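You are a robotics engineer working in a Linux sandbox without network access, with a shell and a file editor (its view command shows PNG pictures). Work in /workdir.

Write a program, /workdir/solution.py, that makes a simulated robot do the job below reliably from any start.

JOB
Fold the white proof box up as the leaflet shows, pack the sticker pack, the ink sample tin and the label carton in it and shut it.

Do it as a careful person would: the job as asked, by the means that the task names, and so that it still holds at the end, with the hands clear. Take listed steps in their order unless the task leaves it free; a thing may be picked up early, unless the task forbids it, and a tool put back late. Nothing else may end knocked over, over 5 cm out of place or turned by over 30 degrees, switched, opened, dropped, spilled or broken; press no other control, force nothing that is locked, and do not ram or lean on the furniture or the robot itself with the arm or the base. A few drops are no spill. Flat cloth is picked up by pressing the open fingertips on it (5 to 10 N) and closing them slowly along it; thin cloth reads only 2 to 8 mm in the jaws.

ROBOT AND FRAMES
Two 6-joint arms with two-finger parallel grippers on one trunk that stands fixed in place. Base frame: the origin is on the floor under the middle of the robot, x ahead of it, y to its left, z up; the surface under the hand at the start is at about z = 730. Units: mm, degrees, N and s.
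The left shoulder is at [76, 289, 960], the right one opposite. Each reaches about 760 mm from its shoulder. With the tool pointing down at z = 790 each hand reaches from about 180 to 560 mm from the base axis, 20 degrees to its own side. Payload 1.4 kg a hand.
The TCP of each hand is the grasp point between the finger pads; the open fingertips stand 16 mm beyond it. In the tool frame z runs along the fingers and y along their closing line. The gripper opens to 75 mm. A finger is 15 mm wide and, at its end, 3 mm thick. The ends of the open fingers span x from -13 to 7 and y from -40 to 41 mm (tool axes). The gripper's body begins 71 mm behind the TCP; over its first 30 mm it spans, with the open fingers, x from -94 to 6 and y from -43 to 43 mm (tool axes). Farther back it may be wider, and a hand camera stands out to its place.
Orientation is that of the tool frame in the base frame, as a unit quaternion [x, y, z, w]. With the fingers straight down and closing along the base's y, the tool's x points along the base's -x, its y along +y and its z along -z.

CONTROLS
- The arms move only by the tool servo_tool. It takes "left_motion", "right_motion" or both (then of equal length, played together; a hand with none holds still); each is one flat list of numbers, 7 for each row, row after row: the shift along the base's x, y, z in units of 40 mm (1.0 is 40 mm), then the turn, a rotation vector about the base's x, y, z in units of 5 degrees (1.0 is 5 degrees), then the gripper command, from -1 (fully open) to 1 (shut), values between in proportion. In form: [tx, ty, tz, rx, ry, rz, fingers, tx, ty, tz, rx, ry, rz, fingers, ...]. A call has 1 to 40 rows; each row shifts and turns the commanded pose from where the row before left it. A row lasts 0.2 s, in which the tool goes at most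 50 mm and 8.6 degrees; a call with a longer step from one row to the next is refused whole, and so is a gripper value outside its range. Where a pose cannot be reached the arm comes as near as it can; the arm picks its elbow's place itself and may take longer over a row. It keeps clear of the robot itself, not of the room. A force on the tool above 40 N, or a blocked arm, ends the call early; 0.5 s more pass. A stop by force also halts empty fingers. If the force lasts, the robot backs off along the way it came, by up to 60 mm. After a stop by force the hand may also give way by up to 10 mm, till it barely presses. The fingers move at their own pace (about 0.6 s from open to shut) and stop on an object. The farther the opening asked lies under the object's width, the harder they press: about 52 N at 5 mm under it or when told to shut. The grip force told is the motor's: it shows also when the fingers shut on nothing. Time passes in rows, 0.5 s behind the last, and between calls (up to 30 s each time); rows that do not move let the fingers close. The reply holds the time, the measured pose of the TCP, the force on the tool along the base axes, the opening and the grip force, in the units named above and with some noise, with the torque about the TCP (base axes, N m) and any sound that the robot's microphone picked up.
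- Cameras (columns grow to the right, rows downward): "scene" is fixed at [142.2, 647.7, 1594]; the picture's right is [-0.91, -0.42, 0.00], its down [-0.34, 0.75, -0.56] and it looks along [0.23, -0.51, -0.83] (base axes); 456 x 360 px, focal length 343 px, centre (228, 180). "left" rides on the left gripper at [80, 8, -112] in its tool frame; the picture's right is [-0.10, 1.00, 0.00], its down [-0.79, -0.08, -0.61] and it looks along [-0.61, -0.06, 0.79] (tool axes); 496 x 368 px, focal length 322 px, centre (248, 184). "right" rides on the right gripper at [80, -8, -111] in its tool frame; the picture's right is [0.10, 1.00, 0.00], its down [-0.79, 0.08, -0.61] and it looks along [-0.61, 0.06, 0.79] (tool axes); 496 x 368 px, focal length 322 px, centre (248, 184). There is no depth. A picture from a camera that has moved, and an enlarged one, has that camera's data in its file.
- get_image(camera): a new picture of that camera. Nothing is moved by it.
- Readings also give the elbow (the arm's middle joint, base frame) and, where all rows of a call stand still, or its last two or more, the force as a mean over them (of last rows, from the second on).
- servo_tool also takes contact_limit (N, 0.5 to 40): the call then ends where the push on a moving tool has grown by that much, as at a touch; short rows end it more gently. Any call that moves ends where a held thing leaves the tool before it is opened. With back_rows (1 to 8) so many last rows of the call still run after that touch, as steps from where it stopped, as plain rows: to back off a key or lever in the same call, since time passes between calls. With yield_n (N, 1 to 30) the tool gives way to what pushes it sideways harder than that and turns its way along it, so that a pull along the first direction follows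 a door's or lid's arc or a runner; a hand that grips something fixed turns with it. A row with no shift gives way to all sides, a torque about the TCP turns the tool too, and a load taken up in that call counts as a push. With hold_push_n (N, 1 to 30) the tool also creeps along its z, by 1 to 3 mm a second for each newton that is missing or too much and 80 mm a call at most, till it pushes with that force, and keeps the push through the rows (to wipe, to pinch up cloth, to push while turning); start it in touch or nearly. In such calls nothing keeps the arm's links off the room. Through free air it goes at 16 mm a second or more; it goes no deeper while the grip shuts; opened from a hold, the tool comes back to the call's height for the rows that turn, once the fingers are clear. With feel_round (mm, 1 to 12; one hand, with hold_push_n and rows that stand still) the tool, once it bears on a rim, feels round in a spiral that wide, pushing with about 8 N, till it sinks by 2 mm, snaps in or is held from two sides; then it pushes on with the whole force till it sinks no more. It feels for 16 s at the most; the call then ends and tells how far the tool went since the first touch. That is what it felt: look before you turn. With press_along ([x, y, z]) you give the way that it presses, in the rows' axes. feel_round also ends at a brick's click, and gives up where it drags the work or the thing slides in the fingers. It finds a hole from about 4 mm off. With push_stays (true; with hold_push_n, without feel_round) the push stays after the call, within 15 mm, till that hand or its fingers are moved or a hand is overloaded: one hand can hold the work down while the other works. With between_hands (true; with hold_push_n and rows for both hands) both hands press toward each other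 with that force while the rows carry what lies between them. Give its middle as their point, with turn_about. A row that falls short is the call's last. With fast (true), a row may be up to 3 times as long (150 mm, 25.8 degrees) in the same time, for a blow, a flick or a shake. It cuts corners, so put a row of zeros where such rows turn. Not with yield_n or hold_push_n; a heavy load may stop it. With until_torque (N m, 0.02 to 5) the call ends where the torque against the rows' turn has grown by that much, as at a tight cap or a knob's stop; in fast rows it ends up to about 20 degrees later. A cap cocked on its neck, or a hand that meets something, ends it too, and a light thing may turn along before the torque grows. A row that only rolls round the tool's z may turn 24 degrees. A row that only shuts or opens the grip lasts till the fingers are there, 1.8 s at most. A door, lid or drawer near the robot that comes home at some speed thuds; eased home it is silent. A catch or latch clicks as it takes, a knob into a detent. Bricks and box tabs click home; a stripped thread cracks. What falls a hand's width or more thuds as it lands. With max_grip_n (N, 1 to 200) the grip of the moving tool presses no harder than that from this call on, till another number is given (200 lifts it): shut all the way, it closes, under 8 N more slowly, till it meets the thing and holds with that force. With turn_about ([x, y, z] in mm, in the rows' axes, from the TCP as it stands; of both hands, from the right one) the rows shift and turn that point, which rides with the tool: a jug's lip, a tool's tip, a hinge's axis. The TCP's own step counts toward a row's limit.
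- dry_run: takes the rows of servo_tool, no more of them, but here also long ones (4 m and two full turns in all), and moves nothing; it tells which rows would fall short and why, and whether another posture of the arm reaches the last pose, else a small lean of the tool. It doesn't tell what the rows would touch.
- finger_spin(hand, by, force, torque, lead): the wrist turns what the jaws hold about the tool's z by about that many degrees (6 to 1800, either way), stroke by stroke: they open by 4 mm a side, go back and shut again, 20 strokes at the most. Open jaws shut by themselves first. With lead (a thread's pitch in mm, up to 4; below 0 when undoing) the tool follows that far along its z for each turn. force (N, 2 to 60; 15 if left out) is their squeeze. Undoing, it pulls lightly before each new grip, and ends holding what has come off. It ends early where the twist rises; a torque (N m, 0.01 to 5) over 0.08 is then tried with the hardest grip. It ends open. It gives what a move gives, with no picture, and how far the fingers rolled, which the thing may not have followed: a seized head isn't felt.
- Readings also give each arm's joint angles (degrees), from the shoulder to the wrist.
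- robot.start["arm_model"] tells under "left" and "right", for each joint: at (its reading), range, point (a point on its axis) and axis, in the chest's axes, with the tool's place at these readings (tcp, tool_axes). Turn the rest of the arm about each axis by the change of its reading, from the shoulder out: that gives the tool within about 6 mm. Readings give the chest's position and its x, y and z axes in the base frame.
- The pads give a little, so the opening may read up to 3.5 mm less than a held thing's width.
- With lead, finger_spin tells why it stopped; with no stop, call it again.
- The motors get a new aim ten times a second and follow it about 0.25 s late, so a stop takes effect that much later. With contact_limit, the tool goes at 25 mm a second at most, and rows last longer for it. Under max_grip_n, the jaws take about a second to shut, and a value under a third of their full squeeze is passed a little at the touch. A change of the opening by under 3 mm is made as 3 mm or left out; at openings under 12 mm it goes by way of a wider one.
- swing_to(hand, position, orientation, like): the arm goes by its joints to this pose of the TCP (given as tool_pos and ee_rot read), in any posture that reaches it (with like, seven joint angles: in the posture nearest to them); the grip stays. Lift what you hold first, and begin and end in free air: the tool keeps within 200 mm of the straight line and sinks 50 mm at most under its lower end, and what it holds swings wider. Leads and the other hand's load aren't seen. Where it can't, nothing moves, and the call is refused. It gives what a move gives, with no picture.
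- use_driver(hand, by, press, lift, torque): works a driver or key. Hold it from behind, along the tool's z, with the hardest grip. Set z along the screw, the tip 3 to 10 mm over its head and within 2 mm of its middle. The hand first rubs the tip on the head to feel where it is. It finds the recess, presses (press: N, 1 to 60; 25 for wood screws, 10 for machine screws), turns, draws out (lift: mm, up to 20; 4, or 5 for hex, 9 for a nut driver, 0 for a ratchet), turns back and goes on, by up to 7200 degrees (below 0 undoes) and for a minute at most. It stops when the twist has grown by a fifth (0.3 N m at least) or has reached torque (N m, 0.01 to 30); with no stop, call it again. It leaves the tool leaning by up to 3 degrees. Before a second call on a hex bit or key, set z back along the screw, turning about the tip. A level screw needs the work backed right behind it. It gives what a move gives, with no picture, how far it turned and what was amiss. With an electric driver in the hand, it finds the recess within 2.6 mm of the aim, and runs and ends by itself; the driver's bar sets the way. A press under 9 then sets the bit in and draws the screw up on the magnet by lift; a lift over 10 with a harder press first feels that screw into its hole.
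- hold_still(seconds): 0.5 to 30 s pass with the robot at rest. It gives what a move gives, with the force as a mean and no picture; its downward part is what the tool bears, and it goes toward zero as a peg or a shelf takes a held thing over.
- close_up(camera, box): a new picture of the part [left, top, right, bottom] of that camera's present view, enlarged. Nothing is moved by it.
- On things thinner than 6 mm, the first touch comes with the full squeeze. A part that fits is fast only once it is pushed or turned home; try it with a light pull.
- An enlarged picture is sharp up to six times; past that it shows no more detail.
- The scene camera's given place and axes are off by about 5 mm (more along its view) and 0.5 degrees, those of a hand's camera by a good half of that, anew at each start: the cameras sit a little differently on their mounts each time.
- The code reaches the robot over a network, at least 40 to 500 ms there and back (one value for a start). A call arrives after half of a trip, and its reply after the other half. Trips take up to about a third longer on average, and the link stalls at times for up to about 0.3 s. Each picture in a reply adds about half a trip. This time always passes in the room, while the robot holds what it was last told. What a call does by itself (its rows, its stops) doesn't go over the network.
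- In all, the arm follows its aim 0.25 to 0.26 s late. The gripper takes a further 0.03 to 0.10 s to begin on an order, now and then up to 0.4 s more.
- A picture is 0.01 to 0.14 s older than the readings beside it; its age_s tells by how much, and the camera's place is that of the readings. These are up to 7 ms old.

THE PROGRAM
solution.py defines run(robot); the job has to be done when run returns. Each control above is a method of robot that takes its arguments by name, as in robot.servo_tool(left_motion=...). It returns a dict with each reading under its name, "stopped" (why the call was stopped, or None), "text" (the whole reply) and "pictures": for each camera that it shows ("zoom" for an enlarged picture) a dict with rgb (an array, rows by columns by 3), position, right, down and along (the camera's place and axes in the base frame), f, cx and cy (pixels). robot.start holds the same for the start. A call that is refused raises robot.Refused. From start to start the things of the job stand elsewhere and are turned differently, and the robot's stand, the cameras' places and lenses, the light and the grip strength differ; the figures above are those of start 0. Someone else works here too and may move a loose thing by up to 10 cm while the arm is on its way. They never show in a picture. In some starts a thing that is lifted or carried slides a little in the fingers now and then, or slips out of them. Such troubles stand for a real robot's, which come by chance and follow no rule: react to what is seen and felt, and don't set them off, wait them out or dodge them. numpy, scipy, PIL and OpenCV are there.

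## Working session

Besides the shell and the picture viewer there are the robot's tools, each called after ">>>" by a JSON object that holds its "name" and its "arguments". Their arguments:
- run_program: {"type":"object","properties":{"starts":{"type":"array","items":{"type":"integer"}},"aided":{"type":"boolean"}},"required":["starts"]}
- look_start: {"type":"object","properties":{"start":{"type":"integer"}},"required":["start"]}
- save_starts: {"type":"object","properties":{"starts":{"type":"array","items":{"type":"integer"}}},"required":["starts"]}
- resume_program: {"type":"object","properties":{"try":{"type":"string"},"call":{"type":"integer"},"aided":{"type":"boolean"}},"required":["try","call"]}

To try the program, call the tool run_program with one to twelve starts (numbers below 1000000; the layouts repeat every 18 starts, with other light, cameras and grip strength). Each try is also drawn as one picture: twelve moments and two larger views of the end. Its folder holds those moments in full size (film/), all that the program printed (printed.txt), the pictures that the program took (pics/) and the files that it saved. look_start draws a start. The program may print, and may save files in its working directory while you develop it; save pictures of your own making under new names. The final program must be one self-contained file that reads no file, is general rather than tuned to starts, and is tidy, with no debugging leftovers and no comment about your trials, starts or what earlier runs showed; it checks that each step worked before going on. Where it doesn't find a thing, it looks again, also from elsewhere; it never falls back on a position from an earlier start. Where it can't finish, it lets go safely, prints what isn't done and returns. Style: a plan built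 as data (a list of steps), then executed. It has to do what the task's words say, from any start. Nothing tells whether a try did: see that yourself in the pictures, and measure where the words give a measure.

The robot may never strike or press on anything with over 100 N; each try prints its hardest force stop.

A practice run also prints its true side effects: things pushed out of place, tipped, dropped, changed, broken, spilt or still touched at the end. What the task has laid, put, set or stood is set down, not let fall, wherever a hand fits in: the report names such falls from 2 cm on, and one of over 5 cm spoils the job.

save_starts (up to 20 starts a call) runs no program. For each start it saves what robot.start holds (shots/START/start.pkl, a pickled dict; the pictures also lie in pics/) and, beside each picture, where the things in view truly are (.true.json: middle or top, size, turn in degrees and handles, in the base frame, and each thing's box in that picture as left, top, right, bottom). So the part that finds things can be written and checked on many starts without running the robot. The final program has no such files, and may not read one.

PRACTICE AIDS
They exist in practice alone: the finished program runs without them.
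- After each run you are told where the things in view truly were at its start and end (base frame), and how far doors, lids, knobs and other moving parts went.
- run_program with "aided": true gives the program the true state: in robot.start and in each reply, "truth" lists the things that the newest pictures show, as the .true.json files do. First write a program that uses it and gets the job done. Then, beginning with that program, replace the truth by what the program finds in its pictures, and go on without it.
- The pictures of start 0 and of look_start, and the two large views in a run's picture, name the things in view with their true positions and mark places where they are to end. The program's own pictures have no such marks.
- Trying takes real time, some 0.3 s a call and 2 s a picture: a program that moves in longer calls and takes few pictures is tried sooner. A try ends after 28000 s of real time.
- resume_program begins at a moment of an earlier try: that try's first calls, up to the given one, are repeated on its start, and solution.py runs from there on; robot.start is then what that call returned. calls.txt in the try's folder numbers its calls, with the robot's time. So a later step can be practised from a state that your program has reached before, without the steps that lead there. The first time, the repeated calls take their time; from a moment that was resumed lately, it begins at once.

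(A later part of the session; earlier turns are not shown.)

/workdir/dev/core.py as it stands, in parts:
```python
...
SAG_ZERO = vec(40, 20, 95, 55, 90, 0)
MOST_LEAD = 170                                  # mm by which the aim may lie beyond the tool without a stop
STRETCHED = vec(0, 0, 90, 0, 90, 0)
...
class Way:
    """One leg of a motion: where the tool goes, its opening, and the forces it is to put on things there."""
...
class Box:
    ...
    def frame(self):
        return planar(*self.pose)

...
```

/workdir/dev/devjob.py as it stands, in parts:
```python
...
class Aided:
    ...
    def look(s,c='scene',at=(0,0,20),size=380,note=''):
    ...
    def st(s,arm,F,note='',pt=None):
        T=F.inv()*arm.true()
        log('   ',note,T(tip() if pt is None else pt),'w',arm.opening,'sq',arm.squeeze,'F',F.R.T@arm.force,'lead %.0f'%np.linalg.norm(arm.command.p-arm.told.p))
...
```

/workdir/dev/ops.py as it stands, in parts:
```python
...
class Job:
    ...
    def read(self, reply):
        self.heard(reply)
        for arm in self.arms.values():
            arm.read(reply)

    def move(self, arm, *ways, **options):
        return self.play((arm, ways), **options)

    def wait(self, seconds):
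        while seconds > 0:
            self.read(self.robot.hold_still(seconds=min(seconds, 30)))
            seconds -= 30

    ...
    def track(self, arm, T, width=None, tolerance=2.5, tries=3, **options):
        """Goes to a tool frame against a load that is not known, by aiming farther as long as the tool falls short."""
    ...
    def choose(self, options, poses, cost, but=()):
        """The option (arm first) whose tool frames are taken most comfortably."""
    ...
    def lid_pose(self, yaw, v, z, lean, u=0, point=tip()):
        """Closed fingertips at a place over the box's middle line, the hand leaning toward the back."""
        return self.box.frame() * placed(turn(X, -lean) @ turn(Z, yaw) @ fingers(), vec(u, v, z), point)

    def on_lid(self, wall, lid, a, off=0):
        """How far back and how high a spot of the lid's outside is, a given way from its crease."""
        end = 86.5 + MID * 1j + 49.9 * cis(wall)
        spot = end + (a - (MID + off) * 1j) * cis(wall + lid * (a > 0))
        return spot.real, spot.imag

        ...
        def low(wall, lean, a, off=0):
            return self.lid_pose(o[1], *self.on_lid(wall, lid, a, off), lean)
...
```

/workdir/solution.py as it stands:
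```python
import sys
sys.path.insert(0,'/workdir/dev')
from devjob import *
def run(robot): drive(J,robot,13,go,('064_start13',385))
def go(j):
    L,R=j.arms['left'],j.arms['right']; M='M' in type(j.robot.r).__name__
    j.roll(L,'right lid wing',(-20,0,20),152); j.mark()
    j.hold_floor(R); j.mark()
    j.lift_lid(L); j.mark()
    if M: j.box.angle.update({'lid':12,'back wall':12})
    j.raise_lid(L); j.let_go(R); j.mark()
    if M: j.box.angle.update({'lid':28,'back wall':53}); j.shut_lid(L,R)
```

```bash
cd /workdir; cat dev/ops.py
```

```text
from core import *
from itertools import product

OPEN = 75
HULL = np.array([(-44, 0, -90, 62), (-44, 0, -135, 52), (-44, 0, -175, 48), (80, 0, -112, 34), (30, 0, -110, 30), (-20, 0, -40, 34)], float)
BLOCKS = np.array([[(-94, -43, -101), (6, 43, -71)], [(-80, -38, -200), (-8, 38, -101)], [(0, -12, -125), (70, 12, -100)], [(62, -24, -140), (106, 24, -98)]], float)
CORNERS = np.array([c for low, high in BLOCKS for c in product(*zip(low, high))])
PARK = {'left': (290, 480, 900), 'right': (250, -480, 900)}


def fingers(tilt=0, lean=0, flip=1):
    """Tool axes in a crease's frame: fingers down, closing across the crease, leaned along it, then tilted inward."""
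    return turn(Y, -tilt) @ turn(X, lean) @ np.array([flip * Y, flip * X, -Z]).T


def spheres(arm, q):
    T, P, _ = arm.chain.links(q)
    links = [(*(P[i] + f * (P[i + 1] - P[i])), 42) for i in (1, 2) for f in np.linspace(.2, 1, 5)]
    return np.r_[np.c_[T(HULL[:, :3]), HULL[:, 3]], links]


def trunk_gap(S):
    d = np.maximum(np.abs(S[:, :3] - (46, 0, 857)) - (116, 432, 18), 0)
    return (np.linalg.norm(d, axis=1) - S[:, 3]).min()


def room(T, points):
    """How far the hand's body and camera keep from the table and from these points."""
    local = T.inv()(points)[:, None]
    outside = np.linalg.norm(np.maximum(np.maximum(BLOCKS[:, 0] - local, local - BLOCKS[:, 1]), 0), axis=2)
    return min(outside.min(initial=99), T(CORNERS)[:, 2].min() - TABLE)


def lowest(T):
    return T(np.r_[CORNERS, [tip(1, OPEN), tip(-1, OPEN)]])[:, 2].min() - TABLE


def gap(A, B):
    return (np.linalg.norm(A[:, None, :3] - B[:, :3], axis=2) - A[:, None, 3] - B[:, 3]).min()


class Job:
    def other(self, arm):
        return self.arms['left' if arm.hand == 'right' else 'right']

    def play(self, *parts, **options):
        """Runs (arm, ways) pairs together; returns the last reply."""
        rows = {arm.hand: arm.rows(ways) for arm, ways in parts}
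        n = max(map(len, rows.values()))
        rows = {h: r + [[0] * 6 + r[-1][6:]] * (n - len(r)) for h, r in rows.items()}
        for i in range(0, n, 40):
            reply = self.robot.servo_tool(**{h + '_motion': [float(x) for row in r[i:i + 40] for x in row] for h, r in rows.items()}, **options)
            self.read(reply)
            if 'the commanded pose is now the measured one' in reply['text']:
                for arm, _ in parts:
                    arm.resync()
                return reply
        return reply

    def read(self, reply):
        self.heard(reply)
        for arm in self.arms.values():
            arm.read(reply)

    def move(self, arm, *ways, **options):
        return self.play((arm, ways), **options)

    def wait(self, seconds):
        while seconds > 0:
            self.read(self.robot.hold_still(seconds=min(seconds, 30)))
            seconds -= 30

    def settle(self, arm, T, tolerance=.8, tries=3):
        for _ in range(tries):
            if np.linalg.norm(arm.true()(tip()) - T(tip())) < tolerance:
                break
            arm.insist()
            self.move(arm, Way(T, rows=1))

    def track(self, arm, T, width=None, tolerance=2.5, tries=3, **options):
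        """Goes to a tool frame against a load that is not known, by aiming farther as long as the tool falls short."""
        self.move(arm, Way(T, width, speed=10), **options)
        for _ in range(tries):
            if np.linalg.norm(arm.true()(tip()) - T(tip())) < tolerance:
                break
            arm.insist()
            self.move(arm, Way(T, rows=1), **options)

    def over(self, arm, T, height):
        """Two raised tool frames, above where the hand is and above T, between which it passes at that height."""
        ends = arm.true(), T
        for extra in range(0, 121, 15):
            up = []
            for F in ends:
                rise = max(0, height + extra - lowest(F))
                up.append(next((U for f in (1, .75, .5) for U in [Frame(F.p + f * rise * Z, F.R)] if arm.solve(U)[1] > 0), F))
            q0, q1 = (arm.solve(U)[0] for U in up)
            between = [arm.true(q0 + f * (q1 - q0)) for f in np.linspace(0, 1, 8)[1:-1]]
            if min(map(lowest, between)) > height - 8:
                break
        return up[0], *between, up[1]

    def travel(self, arm, T, width=None, height=68, tolerance=.8):
        """Up, over and down to a tool frame."""
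        first, *_, last = self.over(arm, T, height)
        arm.extra[:] = 0
        self.move(arm, Way(first, speed=30), Way(last, width, speed=36, by_joints=True), Way(T))
        self.settle(arm, T, tolerance)

    def park(self, arm):
        self.travel(arm, Frame(PARK[arm.hand], np.diag([-1., 1, -1])), tolerance=20)

    def ease(self, arm, poses, points):
        """How comfortably an arm takes these tool frames: degrees from joint limits, or millimetres from things."""
        worst, beside = 12, spheres(self.other(arm), self.other(arm).q)
        for T in poses:
            q, margin = arm.solve(T)
            worst = min(worst, margin)
            if worst < -3:
                return worst - 20
            S = spheres(arm, q)
            worst = min(worst, room(T, points) - 3, trunk_gap(S) / 2, gap(S, beside) / 2)
        return worst

    def passes(self, arm, poses):
        """Asks the robot whether it would go over to these tool frames and through them."""
        rows, last = [], arm.command
        for T in [*self.over(arm, poses[0], 68), *poses]:
            T = arm.chain.links(arm.solve(T)[0])[0]
            rows += [*(T.p - last.p) / 40, *rotvec(T.R @ last.R.T) / 5, 0]
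            last = T
        text = self.robot.dry_run(**{arm.hand + '_motion': [float(x) for x in rows]})['text']
        self.note('dry', text[:150])
        return 'would fall short' not in text

    def choose(self, options, poses, cost, but=()):
        """The option (arm first) whose tool frames are taken most comfortably."""
        points = np.r_[self.box.raised(but), self.things()]
        rated = [(e - cost(*o), e, o) for o in options for e in [self.ease(o[0], poses(*o), points)]]
        for _, e, o in sorted((r for r in rated if r[1] > .5), key=lambda r: -r[0])[:12]:
            if self.passes(o[0], poses(*o)):
                self.note('choose', round(e, 1), o[0].hand, o[1:])
                return o
        raise Trouble('out of reach')

    def slide_box(self, arm, pose, at=(0, 0)):
        """Presses on the blank with the open fingertips and slides it to a place."""
        old, new = self.box.frame(), planar(*pose)

        def grips(arm, yaw, lean):
            return [F * placed(turn(Z, yaw) @ fingers(0, lean), vec(*at, 3 + 5 * abs(np.sin(np.radians(lean))))) for F in (old, new)]
        T0, T1 = grips(*self.choose(product([arm], range(0, 360, 30), (-30, -15, 0, 15, 30)), grips, lambda a, y, l: .2 * abs(l)))
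        down = [(tip(), -14 * Z)]
        drag = [(tip(), -14 * Z + 6 * (T1.p - T0.p) / (10 + np.linalg.norm(T1.p - T0.p)))]
        self.travel(arm, Frame(T0.p + 20 * Z, T0.R), OPEN, tolerance=3)
        self.move(arm, Way(T0, speed=10), Way(T0, push=down), Way(T0, push=drag), Way(T1, push=drag, speed=12), Way(T1, push=drag, rows=3))
        self.st(arm, new, 'slid')
        T = arm.true()
        self.move(arm, Way(T, push=down, rows=2), Way(T, rows=1), Way(Frame(T.p + 45 * Z, T.R)))
        self.look(arm.hand, note='slid')

    def stroke(self, arm, name, places, top, seconds=10):
        """One finger holds the blank down inside a crease while the other closes on the panel and carries it round."""
        C, length, now = self.box.crease(name), HINGES[name][3], max(0, self.box.angle[name])
        foot = -min(OPEN - 8 - length * cos(now), length + 4)
        level = -2 if now < 12 else 1

        def lifting(most):
            """Angle, opening and tilt while the panel's edge stays at one spot of the finger."""
            path, skew = [], np.angle(length * cis(now) - foot, True) - level
            for angle in np.arange(now, min(top, 126), 2):
                edge = length * cis(angle) - foot
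                tilt = np.angle(edge, True) - skew
                path += [(angle, abs(edge) * cos(skew), tilt)] * int(tilt < most)
            return [path[int(i)] for i in np.linspace(0, len(path) - 1, 8)]

        def laying():
            """The same while the fingertip bears on the panel's outer face."""
            path = []
            for angle in np.linspace(now, top, 9):
                spot = (.68 * length - 2j) * cis(angle) - foot
                tilt = np.angle(spot, True)
                path.append((angle, max(abs(spot), length * cos(angle - tilt) - foot * cos(tilt)), tilt))
            return path
        steep = now >= 62
        flat = now < 12
        paths = {0: laying()} if steep else {most: lifting(most) for most in (46, 41, 36)}
        grip, press = (12, 20) if flat else (9, 20)

        def pose(along, flip, w, tilt, z=2):
            return C * placed(fingers(tilt, 0, flip), vec(foot, along, z), tip(-flip, w))

        def cost(arm, along, flip, most):
            lead = arm.load(arm.solve(pose(along, flip, length, 25))[0], vec(0, 0, -20, 0, 0, 0))[1]
            return .02 * abs(along) + .05 * lead - .8 * most
        _, *o, most = self.choose(product([arm], places, (1, -1), paths),
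                                  lambda a, c, f, m: [pose(c, f, OPEN, level, 60), *(pose(c, f, *p[1:]) for p in paths[m][::-3])], cost, but=[name])
        path, flip = paths[most], o[1]

        def way(w, tilt, ask, edge=0., pull=0, **k):
            """The inner finger presses down; the outer one presses down too, or lifts."""
            return Way(pose(*o, w, tilt), ask, [(tip(-flip, w), -(press + max(edge, 0)) * Z), (tip(flip, w), edge * Z - pull * C.R[:, 0])], **k)
        seat = -3 * flat
        self.travel(arm, pose(*o, OPEN, level, 14 + length * sin(now)), OPEN, tolerance=1.5)
        self.move(arm, Way(pose(*o, OPEN, level, 4), speed=12), way(OPEN, level, OPEN, seat))
        if steep:
            self.move(arm, way(OPEN, .6 * path[0][2], OPEN), *[way(w, t, w, min(0, 6 * cos(a)), rows=2) for a, w, t in path], max_grip_n=45)
        else:
            w = path[0][1]
            self.move(arm, *[way(w, level, length - 14, seat, 2 * flat, rows=3)] * 2, max_grip_n=grip)
            self.st(arm, C, f'pinch {w:.0f}', tip(-flip, arm.opening))
            shift = np.clip(arm.opening - w, -8, 8)
            self.move(arm, *[way(w + shift, t, min(path[-1][1], length) - 14, 4 * cos(a), 2 * flat, rows=2) for a, w, t in path[1:]], max_grip_n=grip)
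        self.st(arm, C, f'top {np.array(path[-1])}', tip(-flip, arm.opening))
        self.wait(seconds if steep else 3)
        self.look(arm.hand, note='top')
        w = arm.opening
        self.move(arm, way(min(w + 25, OPEN), path[-1][2], min(w + 25, OPEN), rows=3), way(OPEN, 4, OPEN, speed=24), Way(pose(*o, OPEN, 4, 4)),
                  Way(pose(*o, OPEN, 4, 16 + length)), max_grip_n=45)
        self.look(arm.hand, note='done')

    def fold(self, arm, name, places, rest):
        for _ in range(8):
            if self.box.angle[name] > rest - 4:
                return
            self.stroke(arm, name, places, rest / .59)

    def hold(self, arm, at, away, force=16):
        """Presses the blank down with the open fingertips, the hand leaning away from the work."""
        B = self.box.frame()

        def pose(arm, yaw, lean, z=2):
            return B * placed(turn(Z, yaw) @ fingers(0, lean), vec(*at, z + 5 * abs(np.sin(np.radians(lean)))))

        def cost(arm, yaw, lean):
            T = B.inv() * pose(arm, yaw, lean)
            return -.25 * (T(CORNERS)[:, :2] @ unit(vec(*away))).min()
        o = self.choose(product([arm], range(0, 360, 15), range(-40, 41, 10)), lambda *o: [pose(*o, 70), pose(*o)], cost)
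        self.travel(arm, pose(*o, 15), 0, tolerance=3)
        self.move(arm, Way(pose(*o, 3), speed=10), Way(pose(*o), push=[(tip(), -force * Z)]))

    def let_go(self, arm):
        T = arm.true(arm.goal)
        self.move(arm, Way(T, rows=2), Way(Frame(T.p + 60 * Z, T.R)))

    def roll_ear(self, arm, name, top=143, seconds=15):
        """Takes an upright ear by its faces and turns it round its crease."""
        side, at, out, _ = HINGES[name]
        s, start = np.sign(at[0]), self.box.angle[name]

        def pose(arm, flip, lean, wall, angle, up=0):
            R = np.array([np.cross(flip * Z, -s * X), flip * Z, -s * X]).T @ turn(Y, lean)
            return self.box.bent({side: wall, name: angle}).panel(name) * placed(R, vec(s * (116 + up), at[1] + 36 * out[1], MID))
        o = self.choose(product([arm], (1, -1), range(-20, 21, 10), (78, 83, 87)),
                        lambda *o: [pose(*o, start, 50), *[pose(*o, a) for a in np.linspace(start, top, 4)], pose(*o, 80, 50)],
                        lambda a, f, l, w: .2 * abs(l) + .3 * abs(w - 83))
        self.travel(arm, pose(*o, start, 36), 30, tolerance=2)
        self.move(arm, Way(pose(*o, start), speed=15))
        self.move(arm, Way(None, 0, rows=4), max_grip_n=24)
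        self.st(arm, self.box.frame(), 'ear')
        self.move(arm, *[Way(pose(*o, a), rows=1) for a in np.linspace(start, top, 21)[1:]])
        self.wait(seconds)
        self.st(arm, self.box.frame(), 'ear top')
        self.look(arm.hand, note='top')
        self.move(arm, *[Way(pose(*o, a), rows=1) for a in np.linspace(top, 78, 10)[1:]], Way(None, 24, rows=3), Way(pose(*o, 78, 50)))
        self.look(arm.hand, note='done')

    def roll_front(self, arm, holder):
        """Lifts the front wall with one finger, then folds the inner wall over the ears and squeezes its tabs home."""
        C = self.box.crease('front wall')
        edge = C.inv()(self.box.panel('inner wall')((0, -189.4, 0)))[0]

        def pose(lean, flip, s, z, w, tilt):
            lean *= np.clip((70 - s) / 70, 0, 1)
            return C * placed(fingers(tilt, lean, flip), vec(s, -35, z + 5 * abs(np.sin(np.radians(lean)))), tip(-flip, w))
        # the inner fingertip's way out from the crease and up, the opening and the tilt
        under = [(edge + 14, 4, 0, -30), (edge - 8, 5, 0, -30), (edge - 12, 22, 0, -32), (72, 41, 0, -35), (56, 56, 0, -38),
                 (39, 68, 0, -40), (20, 76, 0, -40), (0, 80, 0, -35), (-14, 78, 0, -30)]
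        over = [(-22, 68, 0, -25), (-25, 56, 50, -20), (-25, 45, 50, -15), (-22, 34, 40, -10), (-17, 26, 24, -5), (-9, 20, 8, 0)]
        o = self.choose(product([arm], (20, 30), (1, -1)), lambda a, *o: [pose(*o, *p) for p in (under[0], under[5], over[0], over[3], over[5])] , lambda a, l, f: .3 * abs(l - 25))[1:]
        self.travel(arm, pose(*o, *under[0]), 0, tolerance=1.5)
        for p in under[1:] + over:
            self.track(arm, pose(*o, *p), p[2], max_grip_n=200)
            self.st(arm, C, f'{p[0]:.0f} {p[1]:.0f} w{p[2]:.0f}', tip(-o[1], arm.opening))
            if p in over: self.look(arm.hand)
        self.move(arm, Way(None, 0, rows=4))
        self.st(arm, C, 'squeezed'); self.look(arm.hand)
        self.let_go(holder)
        self.mark()

    def press_top(self, arm):
        C = self.box.crease('front wall')

        def pose(arm, yaw, lean, tilt, z):
            return C * placed(turn(Y, -tilt) @ turn(X, lean) @ turn(Z, yaw) @ fingers(), vec(-4, 60, z))
        o = self.choose(product([arm], (60, 90, 120, 240, 270, 300), (-20, -10, 0, 10), (0, 10, 20)), lambda *o: [pose(*o, 70), pose(*o, 52)], lambda a, y, l, t: .2 * (abs(l) + t))
        self.travel(arm, pose(*o, 66), 0)
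        self.move(arm, Way(pose(*o, 55), speed=8))
        for force in (8, 16, 24, 30, 35):
            self.move(arm, Way(pose(*o, 53), push=[(tip(), -force * Z)]))
            self.wait(3)
            self.st(arm, C, f'press {force}')
            self.look('right')
        self.wait(15)
        self.look(arm.hand)
        self.mark()
        self.let_go(arm)
        self.look(arm.hand)


    def roll(self, arm, name, places, top=148, seconds=12):
        """Takes a standing panel by its faces and bends it over."""
        C, now = self.box.crease(name), self.box.angle[name]

        def pose(along, flip, angle, r=10):
            return C * placed(fingers(angle - 90, 0, flip), vec(r * cos(angle), along, MID + r * sin(angle)))
        _, *o, top = self.choose(product([arm], places, (1, -1), top - np.arange(0, 21, 4)),
                                 lambda a, c, f, t: [pose(c, f, now, 60), *(pose(c, f, b) for b in np.linspace(now, t, 3))], lambda a, c, f, t: .02 * abs(c) - t, but=[name])
        self.travel(arm, pose(*o, now, 50), 30, tolerance=1.5)
        self.move(arm, Way(pose(*o, now), speed=15), Way(None, 0, rows=5), max_grip_n=45)
        self.move(arm, *[Way(pose(*o, a), push=[(tip(), -(3 + 7 * f) * Z)], twist=-.6 * f * C.R[:, 1], rows=1) for f in np.linspace(0, 1, 16) for a in [now + f * (top - now)]])
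        self.st(arm, C, f'rolled {np.degrees(np.arcsin(arm.true().R[:, 2] @ C.R[:, 0])):.0f}')
        self.wait(seconds)
        self.look(arm.hand, note='top')
        self.move(arm, *[Way(pose(*o, a), rows=1) for a in np.linspace(top, 88, 10)], Way(None, 26, rows=3), Way(pose(*o, 88, 55)))
        self.look(arm.hand, note='done')

    def lid_pose(self, yaw, v, z, lean, u=0, point=tip()):
        """Closed fingertips at a place over the box's middle line, the hand leaning toward the back."""
        return self.box.frame() * placed(turn(X, -lean) @ turn(Z, yaw) @ fingers(), vec(u, v, z), point)

    def on_lid(self, wall, lid, a, off=0):
        """How far back and how high a spot of the lid's outside is, a given way from its crease."""
        end = 86.5 + MID * 1j + 49.9 * cis(wall)
        spot = end + (a - (MID + off) * 1j) * cis(wall + lid * (a > 0))
        return spot.real, spot.imag

    def hold_floor(self, arm, force=22):
        def pose(arm, yaw, lean, z=2):
            return self.lid_pose(yaw, 25, z, lean)
        o = self.choose(product([arm], (90, 270), (-30, -35)), lambda *o: [pose(*o, 70), pose(*o)], lambda a, y, l: .5 * l)
        self.travel(arm, pose(*o, 20), 0, tolerance=3)
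        self.move(arm, Way(pose(*o, 4), speed=10), Way(pose(*o), push=[(tip(), -force * Z)]))

    def lift_lid(self, arm, top=45):
        flap = self.box.angle['lid flap']

        def pose(arm, flip, wall, up=0):
            R = np.array([np.cross(flip * Z, -Y), flip * Z, -Y]).T
            return self.box.bent({'back wall': .55 * wall, 'lid': .55 * wall, 'lid flap': flap + 4 * (wall > 5)}).panel('lid flap') * placed(R, vec(0, 299.5 + 10 + up, MID))
        o = self.choose(product([arm], (1, -1)), lambda *o: [pose(*o, 0, 40), pose(*o, 0), pose(*o, top / 2), pose(*o, top)], lambda a, f: 0)
        self.travel(arm, pose(*o, 0, 40), 30, tolerance=2)
        self.move(arm, Way(pose(*o, 0), speed=15), Way(None, 0, rows=5), max_grip_n=16)
        self.move(arm, *[Way(pose(*o, b), rows=1) for b in np.linspace(0, top, 14)])
        self.st(arm, self.box.frame(), 'lift'); self.look()
        self.wait(10)
        self.move(arm, *[Way(pose(*o, b), rows=1) for b in np.linspace(top, .6 * top, 4)], Way(None, 36, rows=4), Way(pose(*o, .5 * top, 45)))
        self.look(note='lifted')

    def raise_lid(self, arm):
        LID = ['lid', 'lid flap', 'left lid wing', 'right lid wing']

        def pose(arm, yaw, lean, *spot):
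            return self.lid_pose(yaw, *self.on_lid(*spot), lean)
        wall, lid = self.box.angle['back wall'], self.box.angle['lid']
        path = [(wall, lid, 185, 20), (wall, lid, 146, 12), *[(.9 * a, 1.1 * a, 146) for a in np.linspace((wall + lid) / 2 + 2, 48, 10)]]
        o = self.choose(product([arm], (90, 270), (35, 40, 45)), lambda *o: [pose(*o, *p) for p in path[::2]], lambda a, y, l: .2 * abs(l - 40), but=LID)
        self.travel(arm, pose(*o, *path[0]), 0, height=130, tolerance=3)
        self.move(arm, *[Way(pose(*o, *p), speed=20) for p in path[1:]])
        self.st(arm, self.box.frame(), 'up'); self.look()
        self.wait(10)
        self.move(arm, *[Way(pose(*o, *p), speed=20) for p in path[:4:-1]], Way(pose(*o, 18, 22, 146, 20)))
        self.look(note='half')
        wall, lid = self.box.angle['back wall'], self.box.angle['lid']

        def low(wall, lean, a, off=0):
            return self.lid_pose(o[1], *self.on_lid(wall, lid, a, off), lean)
        self.move(arm, Way(low(wall, 62, 100, 30)), Way(low(wall, 62, 30, 14)), Way(low(wall, 62, 6, 2), speed=10))
        self.st(arm, self.box.frame(), 'under'); self.look()
        for angle in np.linspace(wall, 90, 7)[1:]:
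            self.track(arm, low(angle, 62 - .2 * (angle - wall), 6 - .2 * (angle - wall)))
            self.st(arm, self.box.frame(), f'{angle:.0f}'); self.look()
        self.wait(12)
        arm.extra[:] = 0
        self.move(arm, Way(low(50, 55, 0, 25)), Way(low(50, 55, 100, 60)))
        self.look(note='raised')

    def back_front(self, arm):
        def pose(arm, yaw, lean, z, v=-92):
            return self.lid_pose(yaw, v, z, lean)
        o = self.choose(product([arm], (90, 270), (-30, -35, -40)), lambda *o: [pose(*o, 80), pose(*o, 35)], lambda a, y, l: .2 * abs(l + 30))
        self.travel(arm, pose(*o, 35, -104), 0, tolerance=3)
        self.move(arm, Way(pose(*o, 35)))
        return pose(*o, 35)

    def shut_lid(self, arm, backer):
        back, B = self.back_front(backer), self.box.frame()

        def pose(arm, flip, wall, lid, off=0):
            low, high = (complex(*self.on_lid(wall, lid, a, off)) for a in (-22, 38))
            return self.lid_pose(180 + 90 * flip, low.real, low.imag, 180 - np.angle(high - low, True), point=tip(-flip, abs(high - low))), abs(high - low)
        wall, lid = self.box.angle['back wall'], self.box.angle['lid']
        o = self.choose(product([arm], (1, -1)), lambda *o: [pose(*o, *p)[0] for p in ((90, lid), (90, 60), (90, 90))], lambda a, f: 0, but=['lid', 'lid flap'])
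        T, w = pose(*o, 90, lid + 5)
        self.travel(arm, Frame(T.p + 70 * B.R[:, 1] + 20 * Z, T.R), w, height=100, tolerance=3)
        self.move(arm, Way(Frame(T.p + 35 * B.R[:, 1], T.R)))
        self.st(arm, B, 'behind', tip(-o[1], arm.opening)); self.look()
        for k, angle in enumerate([lid + 5, *np.linspace(lid + 5, 92, 8)]):
            T, w = pose(*o, 90, angle)
            fore, down = 8 if k == 0 else 16, 3 + 10 * sin(angle) ** 2
            self.play((arm, [Way(T, w, [(tip(-o[1], w), -fore * B.R[:, 1]), (tip(o[1], w), -down * Z)], rows=6)]),
                      (backer, [Way(back, push=[(tip(), (fore - 3) * B.R[:, 1])], rows=6)]), max_grip_n=200)
            self.st(arm, B, f'{angle:.0f}', tip(-o[1], arm.opening)); self.st(backer, B, '   back'); self.look()
        self.mark()
        self.wait(10)
        self.play((arm, [Way(T, rows=3), Way(Frame(T.p + 30 * B.R[:, 1] + 60 * Z, T.R))]), (backer, [Way(back, rows=3), Way(Frame(back.p - 30 * B.R[:, 1] + 60 * Z, back.R))]))
        self.look(note='shut')
```

```bash
cd /workdir; cat dev/devjob.py; cat dev/mock.py; cat dev/t.sh; cat dev/tail.sh; cat dev/show.py
```

```text
"""development scaffolding: logging, truth, checkpoints"""
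import os,pickle,traceback,copy
from core import *
from an import boxpose
np.set_printoptions(precision=1,suppress=True,linewidth=200)
LOG=open('log.txt','w')
def log(*a): print(*a,file=LOG,flush=True)
SHORT={'left side':'LS','right side':'RS','front wall':'FW','wall top':'WT','inner wall':'IW','back wall':'BW','lid':'LID','lid flap':'FL','left lid wing':'LW','right lid wing':'RW','left front ear':'LFE','right front ear':'RFE','left back ear':'LBE','right back ear':'RBE'}
CAL={k:np.array(v[:9]) for k,v in pickle.load(open('/workdir/dev/cal2.pkl','rb')).items()}
class Counted:
    def __init__(s,r): s.r=r; s.n=0; s.start=r.start; s.Refused=getattr(r,'Refused',Exception)
    def __getattr__(s,k):
        f=getattr(s.r,k)
        def g(**a): s.n+=1; return f(**a)
        return g
class Aided:
    def setup(s,robot,start,resume=None):
        s.robot=Counted(robot); s.rec=[]; s.truth={}
        if resume:
            d=pickle.load(open(f'/workdir/runs/{resume[0]}/state_{resume[1]}.pkl','rb')); s.__dict__.update(d); s.robot.n=resume[1]
            for a in s.arms.values(): a.__dict__.setdefault('extra',np.zeros(6))
            return
        st=robot.start
        s.arms={h:Arm(st,h) for h in('left','right')}
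        for h,a in s.arms.items(): a.error=CAL[start,h].copy()
        s.box=Box(); s.scene={k:np.array(v) for k,v in st['pictures']['scene'].items()}; s.take(st['truth'])
    def take(s,truth):
        th={t['name']:t for t in truth}; s.truth.update(th)
        if 'white proof box' in th:
            o,yaw=boxpose(truth); s.box.pose=vec(o[0],o[1],yaw); s.z=th['white proof box']['centre'][2]
        for k in HINGES:
            if 'white proof box '+k in th: s.box.angle[k]=th['white proof box '+k]['now']
        return th
    def look(s,c='scene',at=(0,0,20),size=380,note=''):
        if c=='scene':
            from an import proj
            p=s.scene; P=s.box.frame()(at); q=proj(p,P); k=size/2*p['f']/np.linalg.norm(P-p['position'])
            r=s.robot.close_up(camera='scene',box=[int(max(0,q[0]-k*1.27)),int(max(0,q[1]-k)),int(min(456,q[0]+k*1.27)),int(min(360,q[1]+k))])
        else: r=s.robot.get_image(camera=c)
        old=dict(s.box.angle); th=s.take(r['truth'])
        s.rec.append(dict(cam=c,pic=list(r['pictures'].values())[0],q={h:a.q.copy() for h,a in s.arms.items()},w={h:a.opening for h,a in s.arms.items()},truth=r['truth'],box=copy.deepcopy(s.box)))
        b=th.get('white proof box',{})
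        log(f'  pic{len(s.rec)-1} {note}',s.box.pose,'z',getattr(s,'z',0),'tilt',b.get('tilt'),' '.join(f"{v}={s.box.angle[k]:.0f}" for k,v in SHORT.items() if abs(s.box.angle[k]-old[k])>.7))
    def mark(s,note=''):
        pickle.dump({k:v for k,v in s.__dict__.items() if k not in('robot','rec')},open(f'state_{s.robot.n}.pkl','wb')); log('== call',s.robot.n,note)
    def st(s,arm,F,note='',pt=None):
        T=F.inv()*arm.true()
        log('   ',note,T(tip() if pt is None else pt),'w',arm.opening,'sq',arm.squeeze,'F',F.R.T@arm.force,'lead %.0f'%np.linalg.norm(arm.command.p-arm.told.p))
    def heard(s,reply):
        ex=[l[:160] for l in reply['text'].split('\n') if l and not l.startswith(('time','left_','right_','chest','left joints allow','right joints allow','stops so'))]
        if ex or reply['stopped']: log('  !!',s.robot.n,*ex)
def drive(cls,robot,start,fn,resume=None):
    j=cls(); j.setup(robot,start,resume)
    try: fn(j)
    except Exception: log(traceback.format_exc()[-700:])
    finally: pickle.dump(j.rec,open('rec.pkl','wb'))
from ops import *
import ops
class J(Aided,Job):
    def note(s,*a): log('  ',*a)
    def things(s):
        out=[np.zeros((0,3))]
        for k,(a,b,h) in {'sticker pack':(40,25,759),'ink sample tin':(22,22,767),'label carton':(38,23,765),'proofs board':(70,140,745)}.items():
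            t=s.truth.get(k)
            if t: out.append(planar(*t['centre'][:2],t['yaw'],h)(np.insert(along_edges(np.array([(a,b),(-a,b),(-a,-b),(a,-b)],float),15),2,0,axis=1)))
        return np.concatenate(out)
def tips(j,arm,note=''):
    r=j.robot.close_up(camera=arm.hand,box=[130,90,370,230]); j.take(r['truth']); j.rec.append(dict(cam='zoom',pic=list(r['pictures'].values())[0])); log('  zoom',len(j.rec)-1,note)
J.tips=tips
def why(j,options,poses,but=(),top=6):
    points=np.r_[j.box.raised(but),j.things()]; out=[]
    for o in options:
        arm=o[0]; beside=spheres(j.other(arm),j.other(arm).q); M=[]
        for T in poses(*o):
            q,m=arm.solve(T); S=spheres(arm,q); M.append([m,room(T,points)-3,trunk_gap(S)/2,gap(S,beside)/2])
        M=np.array(M); out.append((M.min(),o[1:],M.min(0),M.argmin(0)))
    for r in sorted(out,key=lambda r:-r[0])[:top]: log('why',r[1],'ik,room,trunk,other',r[2],r[3])
_choose=Job.choose
def choose(j,options,poses,cost,but=()):
    options=list(options)
    try: return _choose(j,options,poses,cost,but)
    except Trouble:
        why(j,options,poses,but); raise
J.choose=choose

def sync(j,arm):
    T=arm.told
    r=j.robot.swing_to(hand=arm.hand,position=list(map(float,T.p)),orientation=list(map(float,Rot.from_matrix(T.R).as_quat())))
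    j.read(r); arm.resync(); arm.command=T
def off(arm,note): log(note,'aim-q',arm.chain.solve(arm.command)[0]-arm.q)
import sys,os,pickle,json,runpy; sys.path.insert(0,'/workdir/dev')
from core import *
s=int(sys.argv[1]); st=pickle.load(open(f'/workdir/shots/{s}/start.pkl','rb'))
th={}
for c in ['scene','left','right']:
    for t in json.load(open(f'/workdir/shots/{s}/pics/000_{c}.true.json'))['things']: th[t['name']]=t
st['truth']=list(th.values())
os.chdir('/tmp')
import devjob
JOB=[]
_s=devjob.Aided.setup
def setup(j,*a):
    _s(j,*a); r=j.robot.r; r.c={h:x.command for h,x in j.arms.items()}; r.w={h:x.opening for h,x in j.arms.items()}; r.arms=j.arms; r.j=j
devjob.Aided.setup=setup
class M:
    start=st
    def __init__(s): s.K={h:Chain(st,h) for h in('left','right')}
    def servo_tool(s,**k):
        out=dict(stopped=None,text='',time=0)
        for h in s.K:
            for r in np.reshape(k.get(h+'_motion',[]),(-1,7)):
                assert np.linalg.norm(r[:3])*40<=50 and np.linalg.norm(r[3:6])*5<=8.6,r
                T=s.c[h]; s.c[h]=Frame(T.p+r[:3]*40,from_rotvec(r[3:6]*5)@T.R); s.w[h]=37.5*(1-r[6])
            q=s.arms[h].goal; T=s.K[h].links(q)[0]
            out.update({h+'_tool_pos':T.p,h+'_ee_rot':Rot.from_matrix(T.R).as_quat(),h+'_joint angles':np.insert(q,2,0),h+'_contact_force':[0,0,0],h+'_gripper_width':max(s.w[h],60 if 'max_grip_n' in k and k['max_grip_n']<25 else s.w[h]),h+'_wrist_torque':[0,0,0],h+'_gripper_force':0})
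        return out
    def get_image(s,camera):
        if hasattr(s,"j") and s.j.box.pose[1]<100: s.j.box.pose=vec(385,220,-5)
        if hasattr(s,"j") and s.j.robot.n>25: s.j.box.angle.update({"left side":80,"right side":80})
        return dict(pictures={camera:st['pictures'][camera]},truth=[])
    def swing_to(s,**k): return s.servo_tool()
    def dry_run(s,**k): return dict(text='',stopped=None)
    def hold_still(s,seconds): return s.servo_tool()
    def close_up(s,camera,box): return s.get_image(camera)
runpy.run_path('/workdir/solution.py')['run'](M()); print(''.join(l for l in open('/tmp/log.txt') if not l.startswith(('    ','  pic')) or 'File' in l)[-2500:])
W=${W:-150} sh /workdir/dev/tail.sh $1 | grep -v -e "  zoom" -e "dry every" | sed -E 's/ z 73[12].0 tilt 0//; s/ +/ /g; s/\[ /[/g'
cd /workdir; R=$(ls -dt runs/* | head -1); echo $R; cut -c1-${W:-200} $R/log.txt | tail -n ${N:-200}; tail -n 5 $R/printed.txt | cut -c1-300; python3 dev/show.py $R $1
import sys; sys.path.insert(0,'/workdir/dev')
from an import *
import os
run=sorted(glob.glob('/workdir/runs/*'),key=os.path.getmtime)[-1] if len(sys.argv)<2 or sys.argv[1]=='-' else sys.argv[1]
rec=pickle.load(open(run+'/rec.pkl','rb'))
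idx=eval(sys.argv[2]) if len(sys.argv)>2 else range(len(rec))
ims=[]
for i in idx:
    im=rec[i]['pic']['rgb'].copy(); cv2.putText(im,str(i),(4,24),0,.9,(255,255,0),2); ims.append(im)
n=len(ims); cols=3 if n<=6 else 4 if n<=16 else 5
sheet(ims,cols,scale=min(1,(1300 if n>6 else 1490)/(496*cols)))
```

```bash
cd /workdir; ls runs | tail -30; ls runs/066_start13 runs/066_start13/pics | head -40; cat runs/066_start13/log.txt | cut -c1-170; ls dev/old; cat dev/an.py; cat dev/vis.py
```

```text
037_start13
038_start13
039_start13
040_start13
041_start13
042_start13
043_start13
044_start13
045_start13
046_start13
047_start13
048_start13
049_start13
050_start13
051_start13
052_start13
053_start13
054_start13
055_start13
056_start13
057_start13
058_start13
059_start13
060_start13
061_start13
062_start13
063_start13
064_start13
065_start13
066_start13
runs/066_start13:
calls.txt
film
film.png
log.txt
pics
printed.txt
rec.pkl
solution.py
state_402.pkl
state_440.pkl
state_447.pkl
state_488.pkl

runs/066_start13/pics:
454_zoom.json
454_zoom.png
456_zoom.json
456_zoom.png
458_zoom.json
458_zoom.png
461_zoom.json
461_zoom.png
466_zoom.json
466_zoom.png
468_zoom.json
468_zoom.png
470_zoom.json
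470_zoom.png
472_zoom.json
472_zoom.png
475_zoom.json
475_zoom.png
478_zoom.json
478_zoom.png
480_zoom.json
480_zoom.png
482_zoom.json
482_zoom.png
487_zoom.json
   dry every row is in reach
   choose 12 left (-1,)
    lift 17 [ -0.7 287.   73.1] w 2.6 sq 17.5 F [ 3.5  1.7 -0.7] lead 6
  pic0  [364. 144.  -6.] z 733.0 tilt 1 FW=90 BW=9 LID=8 FL=96
    lift 33 [  1.2 256.7 127.8] w 2.6 sq 18.3 F [ 0.5  1.6 -1.6] lead 7
  pic1  [364. 144.  -6.] z 734.0 tilt 1 BW=20 LID=14 FL=94
    lift 50 [  0.7 212.5 170.4] w 2.6 sq 17.8 F [-2.6  2.4 -1.5] lead 2
  pic2  [363. 144.  -6.] z 734.0 tilt 2 BW=24 LID=30 FL=89 RBE=82
  pic3 lifted [363. 144.  -6.] z 732.0 tilt 0 FW=90 WT=89 BW=5 LID=10 FL=93
== call 402 
   dry every row is in reach
   choose 11.3 left (90, 30)
    [  5.  10. 148.  14.] [  0.1 286.4  26.3] w 0.0 sq 0.0 F [ 3.1  4.1 -0.9] lead 7
  pic4  [364. 144.  -6.] z 731.0 tilt 0 
    [ 12.  12. 148.] [ -0.8 271.4  68.8] w 0.0 sq 0.1 F [ 0.3  0.  -1.8] lead 10
  pic5  [364. 144.  -6.] z 732.0 tilt 0 BW=12 LID=16
    [ 20.  20. 148.] [ -0.1 248.5 111. ] w 0.0 sq 0.0 F [ 3.4  3.2 -1.9] lead 10
  pic6  [364. 144.  -6.] z 733.0 tilt 1 FW=90 BW=19 LID=22
    [ 28.  28. 148.] [ -0.4 216.2 145. ] w 0.0 sq 0.0 F [1.4 2.2 0.2] lead 11
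  pic7  [364. 144.  -6.] z 733.0 tilt 1 BW=25 LID=30
    [ 36.  36. 148.] [  0.5 174.1 170.5] w 0.0 sq 0.1 F [-0.5  0.8 -1.4] lead 11
  pic8  [364. 143.  -6.] z 734.0 tilt 2 BW=30 LID=40 RBE=83
    [ 44.  44. 148.] [  0.6 129.4 185.3] w 0.0 sq 0.1 F [-1.6  0.  -1.4] lead 10
  pic9  [364. 143.  -6.] z 734.0 tilt 2 BW=40 LID=46 LBE=85 RBE=85
    [ 56  48 140] [ -1.   82.5 180.9] w 0.0 sq 0.1 F [2.7 2.3 0. ] lead 9
  pic10  [364. 143.  -6.] z 733.0 tilt 1 BW=44 LID=60
    [ 64  42 110] [ -2.5  77.9 154.8] w 0.0 sq 0.2 F [-0.6  1.1  0.9] lead 7
  pic11  [364. 143.  -6.] z 733.0 tilt 1 LID=66
    [74 36 80] [ -1.7  74.5 127.9] w 0.0 sq 0.0 F [-2.7  3.2  8.8] lead 20
  pic12  [364. 143.  -6.] z 731.0 tilt 0 LID=72 RW=75
    [84 32 55] [ -1.   71.1 109.2] w 0.0 sq 0.6 F [-1.  16.9 29.2] lead 57
  pic13  [363. 141.  -6.] z 731.0 tilt 0 BW=48 LID=71 RW=72 LBE=109
  !! 433 stopped in row 2 (left hand): the force on the tool passed its limit at 42 N (the readings are from after the stop); the commanded pose is now the measured one
    [90 34 40] [ 1.1 71.3 91.7] w 0.0 sq 0.5 F [-5.1 11.4 23. ] lead 34
  pic14  [364. 127.  -5.] z 731.0 tilt 0 IW=92 LBE=105
  pic15 raised [365. 128.  -6.] z 731.0 tilt 0 BW=31 LID=73 RW=62 LBE=96 RBE=85
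== call 440 
   dry every row is in reach
   choose 12 right (60, -30)
== call 447 
    22 [ 2.6 73.9 85.3] w 0.0 sq 0.0 F [1.4 2.  0.5] lead 25
  pic16  [366. 110.  -6.] z 731.0 tilt 0 WT=85 IW=94 BW=48 LID=71 LBE=108 RBE=86
    30 [-1.  62.7 86.3] w 0.0 sq 0.1 F [-3.5 -0.6  1.8] lead 13
  pic17  [366. 110.  -6.] z 731.0 tilt 0 BW=62 LID=75 LW=94 RW=59 LBE=172 RBE=88
    38 [-2.3 63.3 78.9] w 0.0 sq 0.0 F [0.3 0.9 1.7] lead 13
  pic18  [366. 110.  -6.] z 731.0 tilt 0 BW=58 LID=84 LW=95 RW=55
    46 [-1.4 62.9 79.1] w 0.0 sq 0.0 F [-2.   1.6  0.4] lead 14
  pic19  [366. 110.  -6.] z 731.0 tilt 0 
    54 [-1.5 58.3 76.8] w 0.0 sq 0.1 F [-0.8  3.6  0.9] lead 14
  pic20  [366. 110.  -6.] z 731.0 tilt 0 BW=60 LID=87 LW=96 RW=50
    62 [-1.4 53.3 71.6] w 0.0 sq 0.0 F [0.  3.8 2.6] lead 11
  pic21  [366. 110.  -6.] z 731.0 tilt 0 BW=62 LID=91 LW=98 RW=39
    70 [-1.4 50.  66.2] w 0.0 sq 0.0 F [-4.1  3.7  5.1] lead 10
  pic22  [366. 110.  -6.] z 731.0 tilt 0 BW=63 LID=96 LW=99 RW=26
    78 [-1.2 48.3 62. ] w 0.0 sq 0.0 F [-0.7  3.4  6. ] lead 9
  pic23  [366. 110.  -6.] z 731.0 tilt 0 BW=64 LID=99 LW=101 RW=12
    85 [-1.1 47.2 58.4] w 0.0 sq 0.1 F [-2.3  1.8 10.2] lead 12
  pic24  [366. 110.  -6.] z 731.0 tilt 0 LID=102 LW=104 RW=-2
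    92 [-1.6 46.4 54.6] w 0.0 sq 0.2 F [-4.4  2.4 18.1] lead 23
  pic25  [366. 110.  -6.] z 731.0 tilt 0 BW=66 LID=104 LW=108 RW=-16 RBE=90
== call 488 
  pic26 shut [366. 110.  -6.] z 731.0 tilt 0 BW=54 LID=88 LW=98 RW=-4 LBE=169 RBE=87
an.py
base.py
calfit.py
calrun.py
kin.py
mock.py
rig.py
show.py
vis.py
import numpy as np, cv2, pickle, json, glob
from scipy.spatial.transform import Rotation as Rot
from PIL import Image
np.set_printoptions(precision=1,suppress=True,linewidth=200)
def rz(a): a=np.radians(a); return np.array([[np.cos(a),-np.sin(a),0],[np.sin(a),np.cos(a),0],[0,0,1]])
def proj(p,X):
    d=np.asarray(X,float)-p['position']; z=d@p['along']
    return np.stack([p['cx']+p['f']*(d@p['right'])/z,p['cy']+p['f']*(d@p['down'])/z],-1)
def rect(p,o,yaw,ur,vr,s,z=733):
    u=np.arange(ur[0],ur[1],1/s); v=np.arange(vr[0],vr[1],1/s)
    U,V=np.meshgrid(u,v,indexing='ij')
    X=np.stack([U,V,0*U],-1)@rz(yaw).T+[o[0],o[1],z]
    q=proj(p,X).astype(np.float32)-0.5
    return cv2.remap(p['rgb'],q[...,0],q[...,1],cv2.INTER_CUBIC)
def sheet(ims,cols,path='/tmp/m.png',scale=1):
    h=max(i.shape[0] for i in ims); w=max(i.shape[1] for i in ims)
    W=np.zeros((h*((len(ims)+cols-1)//cols),w*cols,3),np.uint8)
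    for k,i in enumerate(ims): W[(k//cols)*h:(k//cols)*h+i.shape[0],(k%cols)*w:(k%cols)*w+i.shape[1]]=i[...,:3]
    if scale!=1: W=cv2.resize(W,None,fx=scale,fy=scale,interpolation=cv2.INTER_AREA if scale<1 else cv2.INTER_CUBIC)
    Image.fromarray(W).save(path)
def boxpose(truth):
    th={t['name']:t for t in truth}; b=th['white proof box']
    loc={'left side':(-116.6,0),'right side':(116.6,0),'front wall':(0,-112),'back wall':(0,111.8),'inner wall':(0,-168.2),'wall top':(0,-140.2),'left front ear':(-116.5,-112.6),'right front ear':(116.5,-112.6),'left back ear':(-116.5,111.1),'right back ear':(116.5,111.1),'lid':(0,218)}
    A=[(0,0)];B=[b['centre'][:2]]
    for k,v in loc.items():
        t=th.get('white proof box '+k)
        if t and abs(t['centre'][2]-731)<1.5: A.append(v);B.append(t['centre'][:2])
    if len(A)<3: return np.r_[b['centre'][:2],730],b['yaw']
    A=np.array(A)@[1,1j];B=np.array(B)@[1,1j]; a=np.angle(((B-B.mean())*np.conj(A-A.mean())).sum()); o=B.mean()-A.mean()*np.exp(1j*a)
    return np.array([o.real,o.imag,730]),np.degrees(a)
import numpy as np, cv2
from scipy.spatial.transform import Rotation as Rot
HALF=[(0,-189.4),(32.3,-189.4),(34,-192.6),(65,-192.6),(66.7,-189.4),(85,-189.4),(88,-136.5),(91.4,-136.5),(91.4,-84),(93.4,-84),(93.4,-141.7),(127.8,-141.7),(138.6,-121),(138.6,-83.3),(140.1,-83.3),(140.1,83.3),(138.6,83.3),(138.6,120),(128.3,140),(93.4,140),(93.4,84),(91,84),(91,136.6),(87,136.6),(87,142),(95,144.7),(103,150.4),(113,162),(121,173.5),(128,188),(128,275.7),(87.5,291.3),(87,298.6),(82,299),(69.3,340.2),(0,340.2)]
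SLOT=[(31.5,-81.3),(31.5,-76.7),(68,-76.7),(68,-81.3),(31.5,-81.3)]
def flat_edges(step=5):
    P=[];N=[]
    for poly in (HALF,SLOT):
        poly=np.array(poly,float)
        for a,b in zip(poly[:-1],poly[1:]):
            L=np.linalg.norm(b-a)
            if L<7: continue
            n=max(1,int(L/step)); t=(b-a)/L
            for k in range(n):
                x=a+(b-a)*(k+.5)/n
                for m in (1,-1):
                    P.append([m*x[0],x[1],3]); N.append([m*t[1],-t[0],0])
    return np.array(P),np.array(N)
def camR(p):
    return Rot.from_matrix(np.array([p['right'],p['down'],p['along']]).T).as_matrix()
def pix(p,C,R,X):
    d=(X-C)@R
    return np.stack([p['cx']-.5+p['f']*d[...,0]/d[...,2],p['cy']-.5+p['f']*d[...,1]/d[...,2]],-1),d[...,2]
def samp(im,q):
    return cv2.remap(im,q[...,0].astype(np.float32),q[...,1].astype(np.float32),cv2.INTER_LINEAR,borderMode=cv2.BORDER_CONSTANT,borderValue=0)
def prep(p,hand=True):
    g=p['rgb'].astype(np.float32).min(2)
    hi=np.percentile(g,90)
    dark=(cv2.GaussianBlur(g,(0,0),1.5)<0.42*hi).astype(np.uint8)
    dark=cv2.dilate(cv2.morphologyEx(dark,cv2.MORPH_OPEN,np.ones((9,9),np.uint8)),np.ones((13,13),np.uint8))
    L=np.log(cv2.GaussianBlur(g,(0,0),.8)+10)
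    gx=cv2.Sobel(L,cv2.CV_32F,1,0)/8; gy=cv2.Sobel(L,cv2.CV_32F,0,1)/8
    ok=(1-dark).astype(np.float32); ok[:2]=0; ok[-2:]=0; ok[:,:2]=0; ok[:,-2:]=0
    return gx*ok,gy*ok,ok
def fit_cam(p,X,N,coarse=50,sig=(15,4),C=None,R=None):
    """camera pose from known edges"""
    gx,gy,ok=prep(p); C0=np.array(p['position'],float) if C is None else C; R0=camR(p) if R is None else R
    T=np.cross([0,0,1],N)
    def model(th):
        C=C0+th[:3]; R=R0@Rot.from_rotvec(np.radians(th[3:])).as_matrix()
        q,z=pix(p,C,R,X); q2,_=pix(p,C,R,X+T); t=q2-q; n=np.stack([-t[:,1],t[:,0]],1); n/=np.linalg.norm(n,axis=1)[:,None]
        q3,_=pix(p,C,R,X+N); n*=np.sign(((q3-q)*n).sum(1))[:,None]
        q[z<20]=-1000
        return q,n,C,R
    def run(th,rngs):
        for rng in rngs:
            q,n,_,_=model(th); s=np.arange(-rng,rng+.1,.5)
            Q=q[:,None]+n[:,None]*s[None,:,None]
            a,b=samp(gx,Q),samp(gy,Q); g=-(a*n[:,:1]+b*n[:,1:]); g=g-np.abs(a*n[:,1:]-b*n[:,:1])
            k=np.argmax(np.minimum(g,.05+.2*g)*(1-.3*(s/rng)**2),1); k=np.clip(k,1,len(s)-2); i=np.arange(len(k))
            gm=g[i,k]; den=2*gm-g[i,k-1]-g[i,k+1]
            off=s[k]+.25*np.clip((g[i,k+1]-g[i,k-1])/np.maximum(den,1e-6),-1,1)
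            w0=np.clip((gm-.01)/.03,0,1); tgt=q+n*off[:,None]
            for it in range(3):
                q,_,_,_=model(th); r=((tgt-q)*n).sum(1)
                Jm=np.stack([((model(th+.01*e)[0]-q)*n).sum(1)/.01 for e in np.eye(6)],1)
                w=w0/(1+(r/max(.5,rng/4))**2)**2/1.0
                Pm=np.diag([sig[0]**-2.]*3+[sig[1]**-2.]*3)
                H=Jm.T@(Jm*w[:,None])+Pm
                th=th+np.linalg.solve(H,Jm.T@(w*r)-Pm@th)
        return th,(w0*(np.abs(r)<1)).sum(),H,r,w0
    cands=[]
    if coarse:
        m=np.hypot(gx,gy)+1e-6; k=np.minimum(m,.04)/m
        bx,by=cv2.GaussianBlur(gx*k,(0,0),2.5),cv2.GaussianBlur(gy*k,(0,0),2.5)
        g=np.arange(-7,7.1,.7)
        for rz in np.arange(-6,6.1,2):
          for dz in (-10,0,10):
            for rx in g:
                th=np.array([[0,0,dz,rx,ry,rz] for ry in g])
                q0,n,_,_=model(th[len(g)//2])
                Rs=R0@Rot.from_rotvec(np.radians(th[:,3:])).as_matrix()
                d=np.einsum('nj,kji->kni',X[::2]-C0-[0,0,dz],Rs); Q=np.stack([p['cx']+p['f']*d[...,0]/d[...,2],p['cy']+p['f']*d[...,1]/d[...,2]],-1); Q[d[...,2]<20]=-100
                sc=-(samp(bx,Q)*n[::2,0]+samp(by,Q)*n[::2,1]).sum(1)
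                j=sc.argmax(); cands.append((sc[j],th[j]))
        cands.sort(key=lambda c:-c[0]); cands=[c[1] for c in cands[:4]]
    else: cands=[np.zeros(6)]
    best=max((run(th,(10,8,6,4,3,2,2)) for th in cands),key=lambda o:o[1])
    th,cnt,H,r,w0=best
    q,n,C,R=model(th); vis=samp(ok,q[:,None])[:,0]>.5
    return dict(C=C,R=R,cnt=cnt,vis=vis.sum(),H=H,q=q,r=r,w=w0,th=th)
```

View /workdir/start0/pics/000_scene.png

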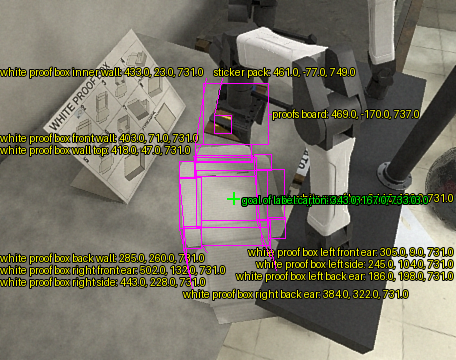

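```bash
cd /workdir; python3 - <<'E'
import re
s=open('dev/ops.py').read()
old=s[s.index("        def low(wall, lean, a, off=0):"):s.index("    def back_front")]
new='''        def low(arm, yaw, lean, wall, a, off=0):
            return self.lid_pose(yaw, *self.on_lid(wall, lid, a, off), lean - .2 * (wall - 25))
        o = self.choose(product([arm], (0, 90, 180, 270), (50, 55, 60, 65)), lambda *o: [low(*o, wall, 100, 40), low(*o, wall, 6), low(*o, 90, -6)], lambda a, y, l: .2 * abs(l - 60), but=LID)
        self.move(arm, Way(low(*o, wall, 100, 40), by_joints=True), Way(low(*o, wall, 30, 14)), Way(low(*o, wall, 6, 2), speed=10))
        self.st(arm, self.box.frame(), 'under'); self.look()
        for angle in np.linspace(wall, 90, 7)[1:]:
            self.track(arm, low(*o, angle, 6 - .2 * (angle - wall)))
            self.st(arm, self.box.frame(), f'{angle:.0f}'); self.look()
        self.wait(12)
        arm.extra[:] = 0
        self.move(arm, Way(low(*o, 50, 0, 25)), Way(low(*o, 50, 100, 60)))
        self.look(note='raised')

'''
s=s.replace(old,new)
open('dev/ops.py','w').write(s)
s=open('dev/core.py').read()
s=s.replace("MOST_LEAD = 170 ","MOST_LEAD = 115 ")
open('dev/core.py','w').write(s)
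E
python3 dev/mock.py 13 | grep -v dry | uniq
```

```text
   choose 12 left (20, 1, np.int64(144))
== call 393 
   choose 8.7 right (90, -30)
== call 396 
   choose 12 left (-1,)
== call 404 
   choose 3.4 left (90, 35)
   choose 2.8 left (90, 50)
== call 430 
   choose 12 right (90, -30)
why (-1,) ik,room,trunk,other [ 9.5 -3.  32.9 72.3] [0 1 0 2]
why (1,) ik,room,trunk,other [-52.5  -3.   36.2  74. ] [2 1 0 2]
drive
  File "/workdir/solution.py", line 12, in go
  File "/workdir/dev/ops.py", line 404, in shut_lid
  File "/workdir/dev/devjob.py", line 81, in choose
  File "/workdir/dev/ops.py", line 144, in choose
core.Trouble: out of reach
```

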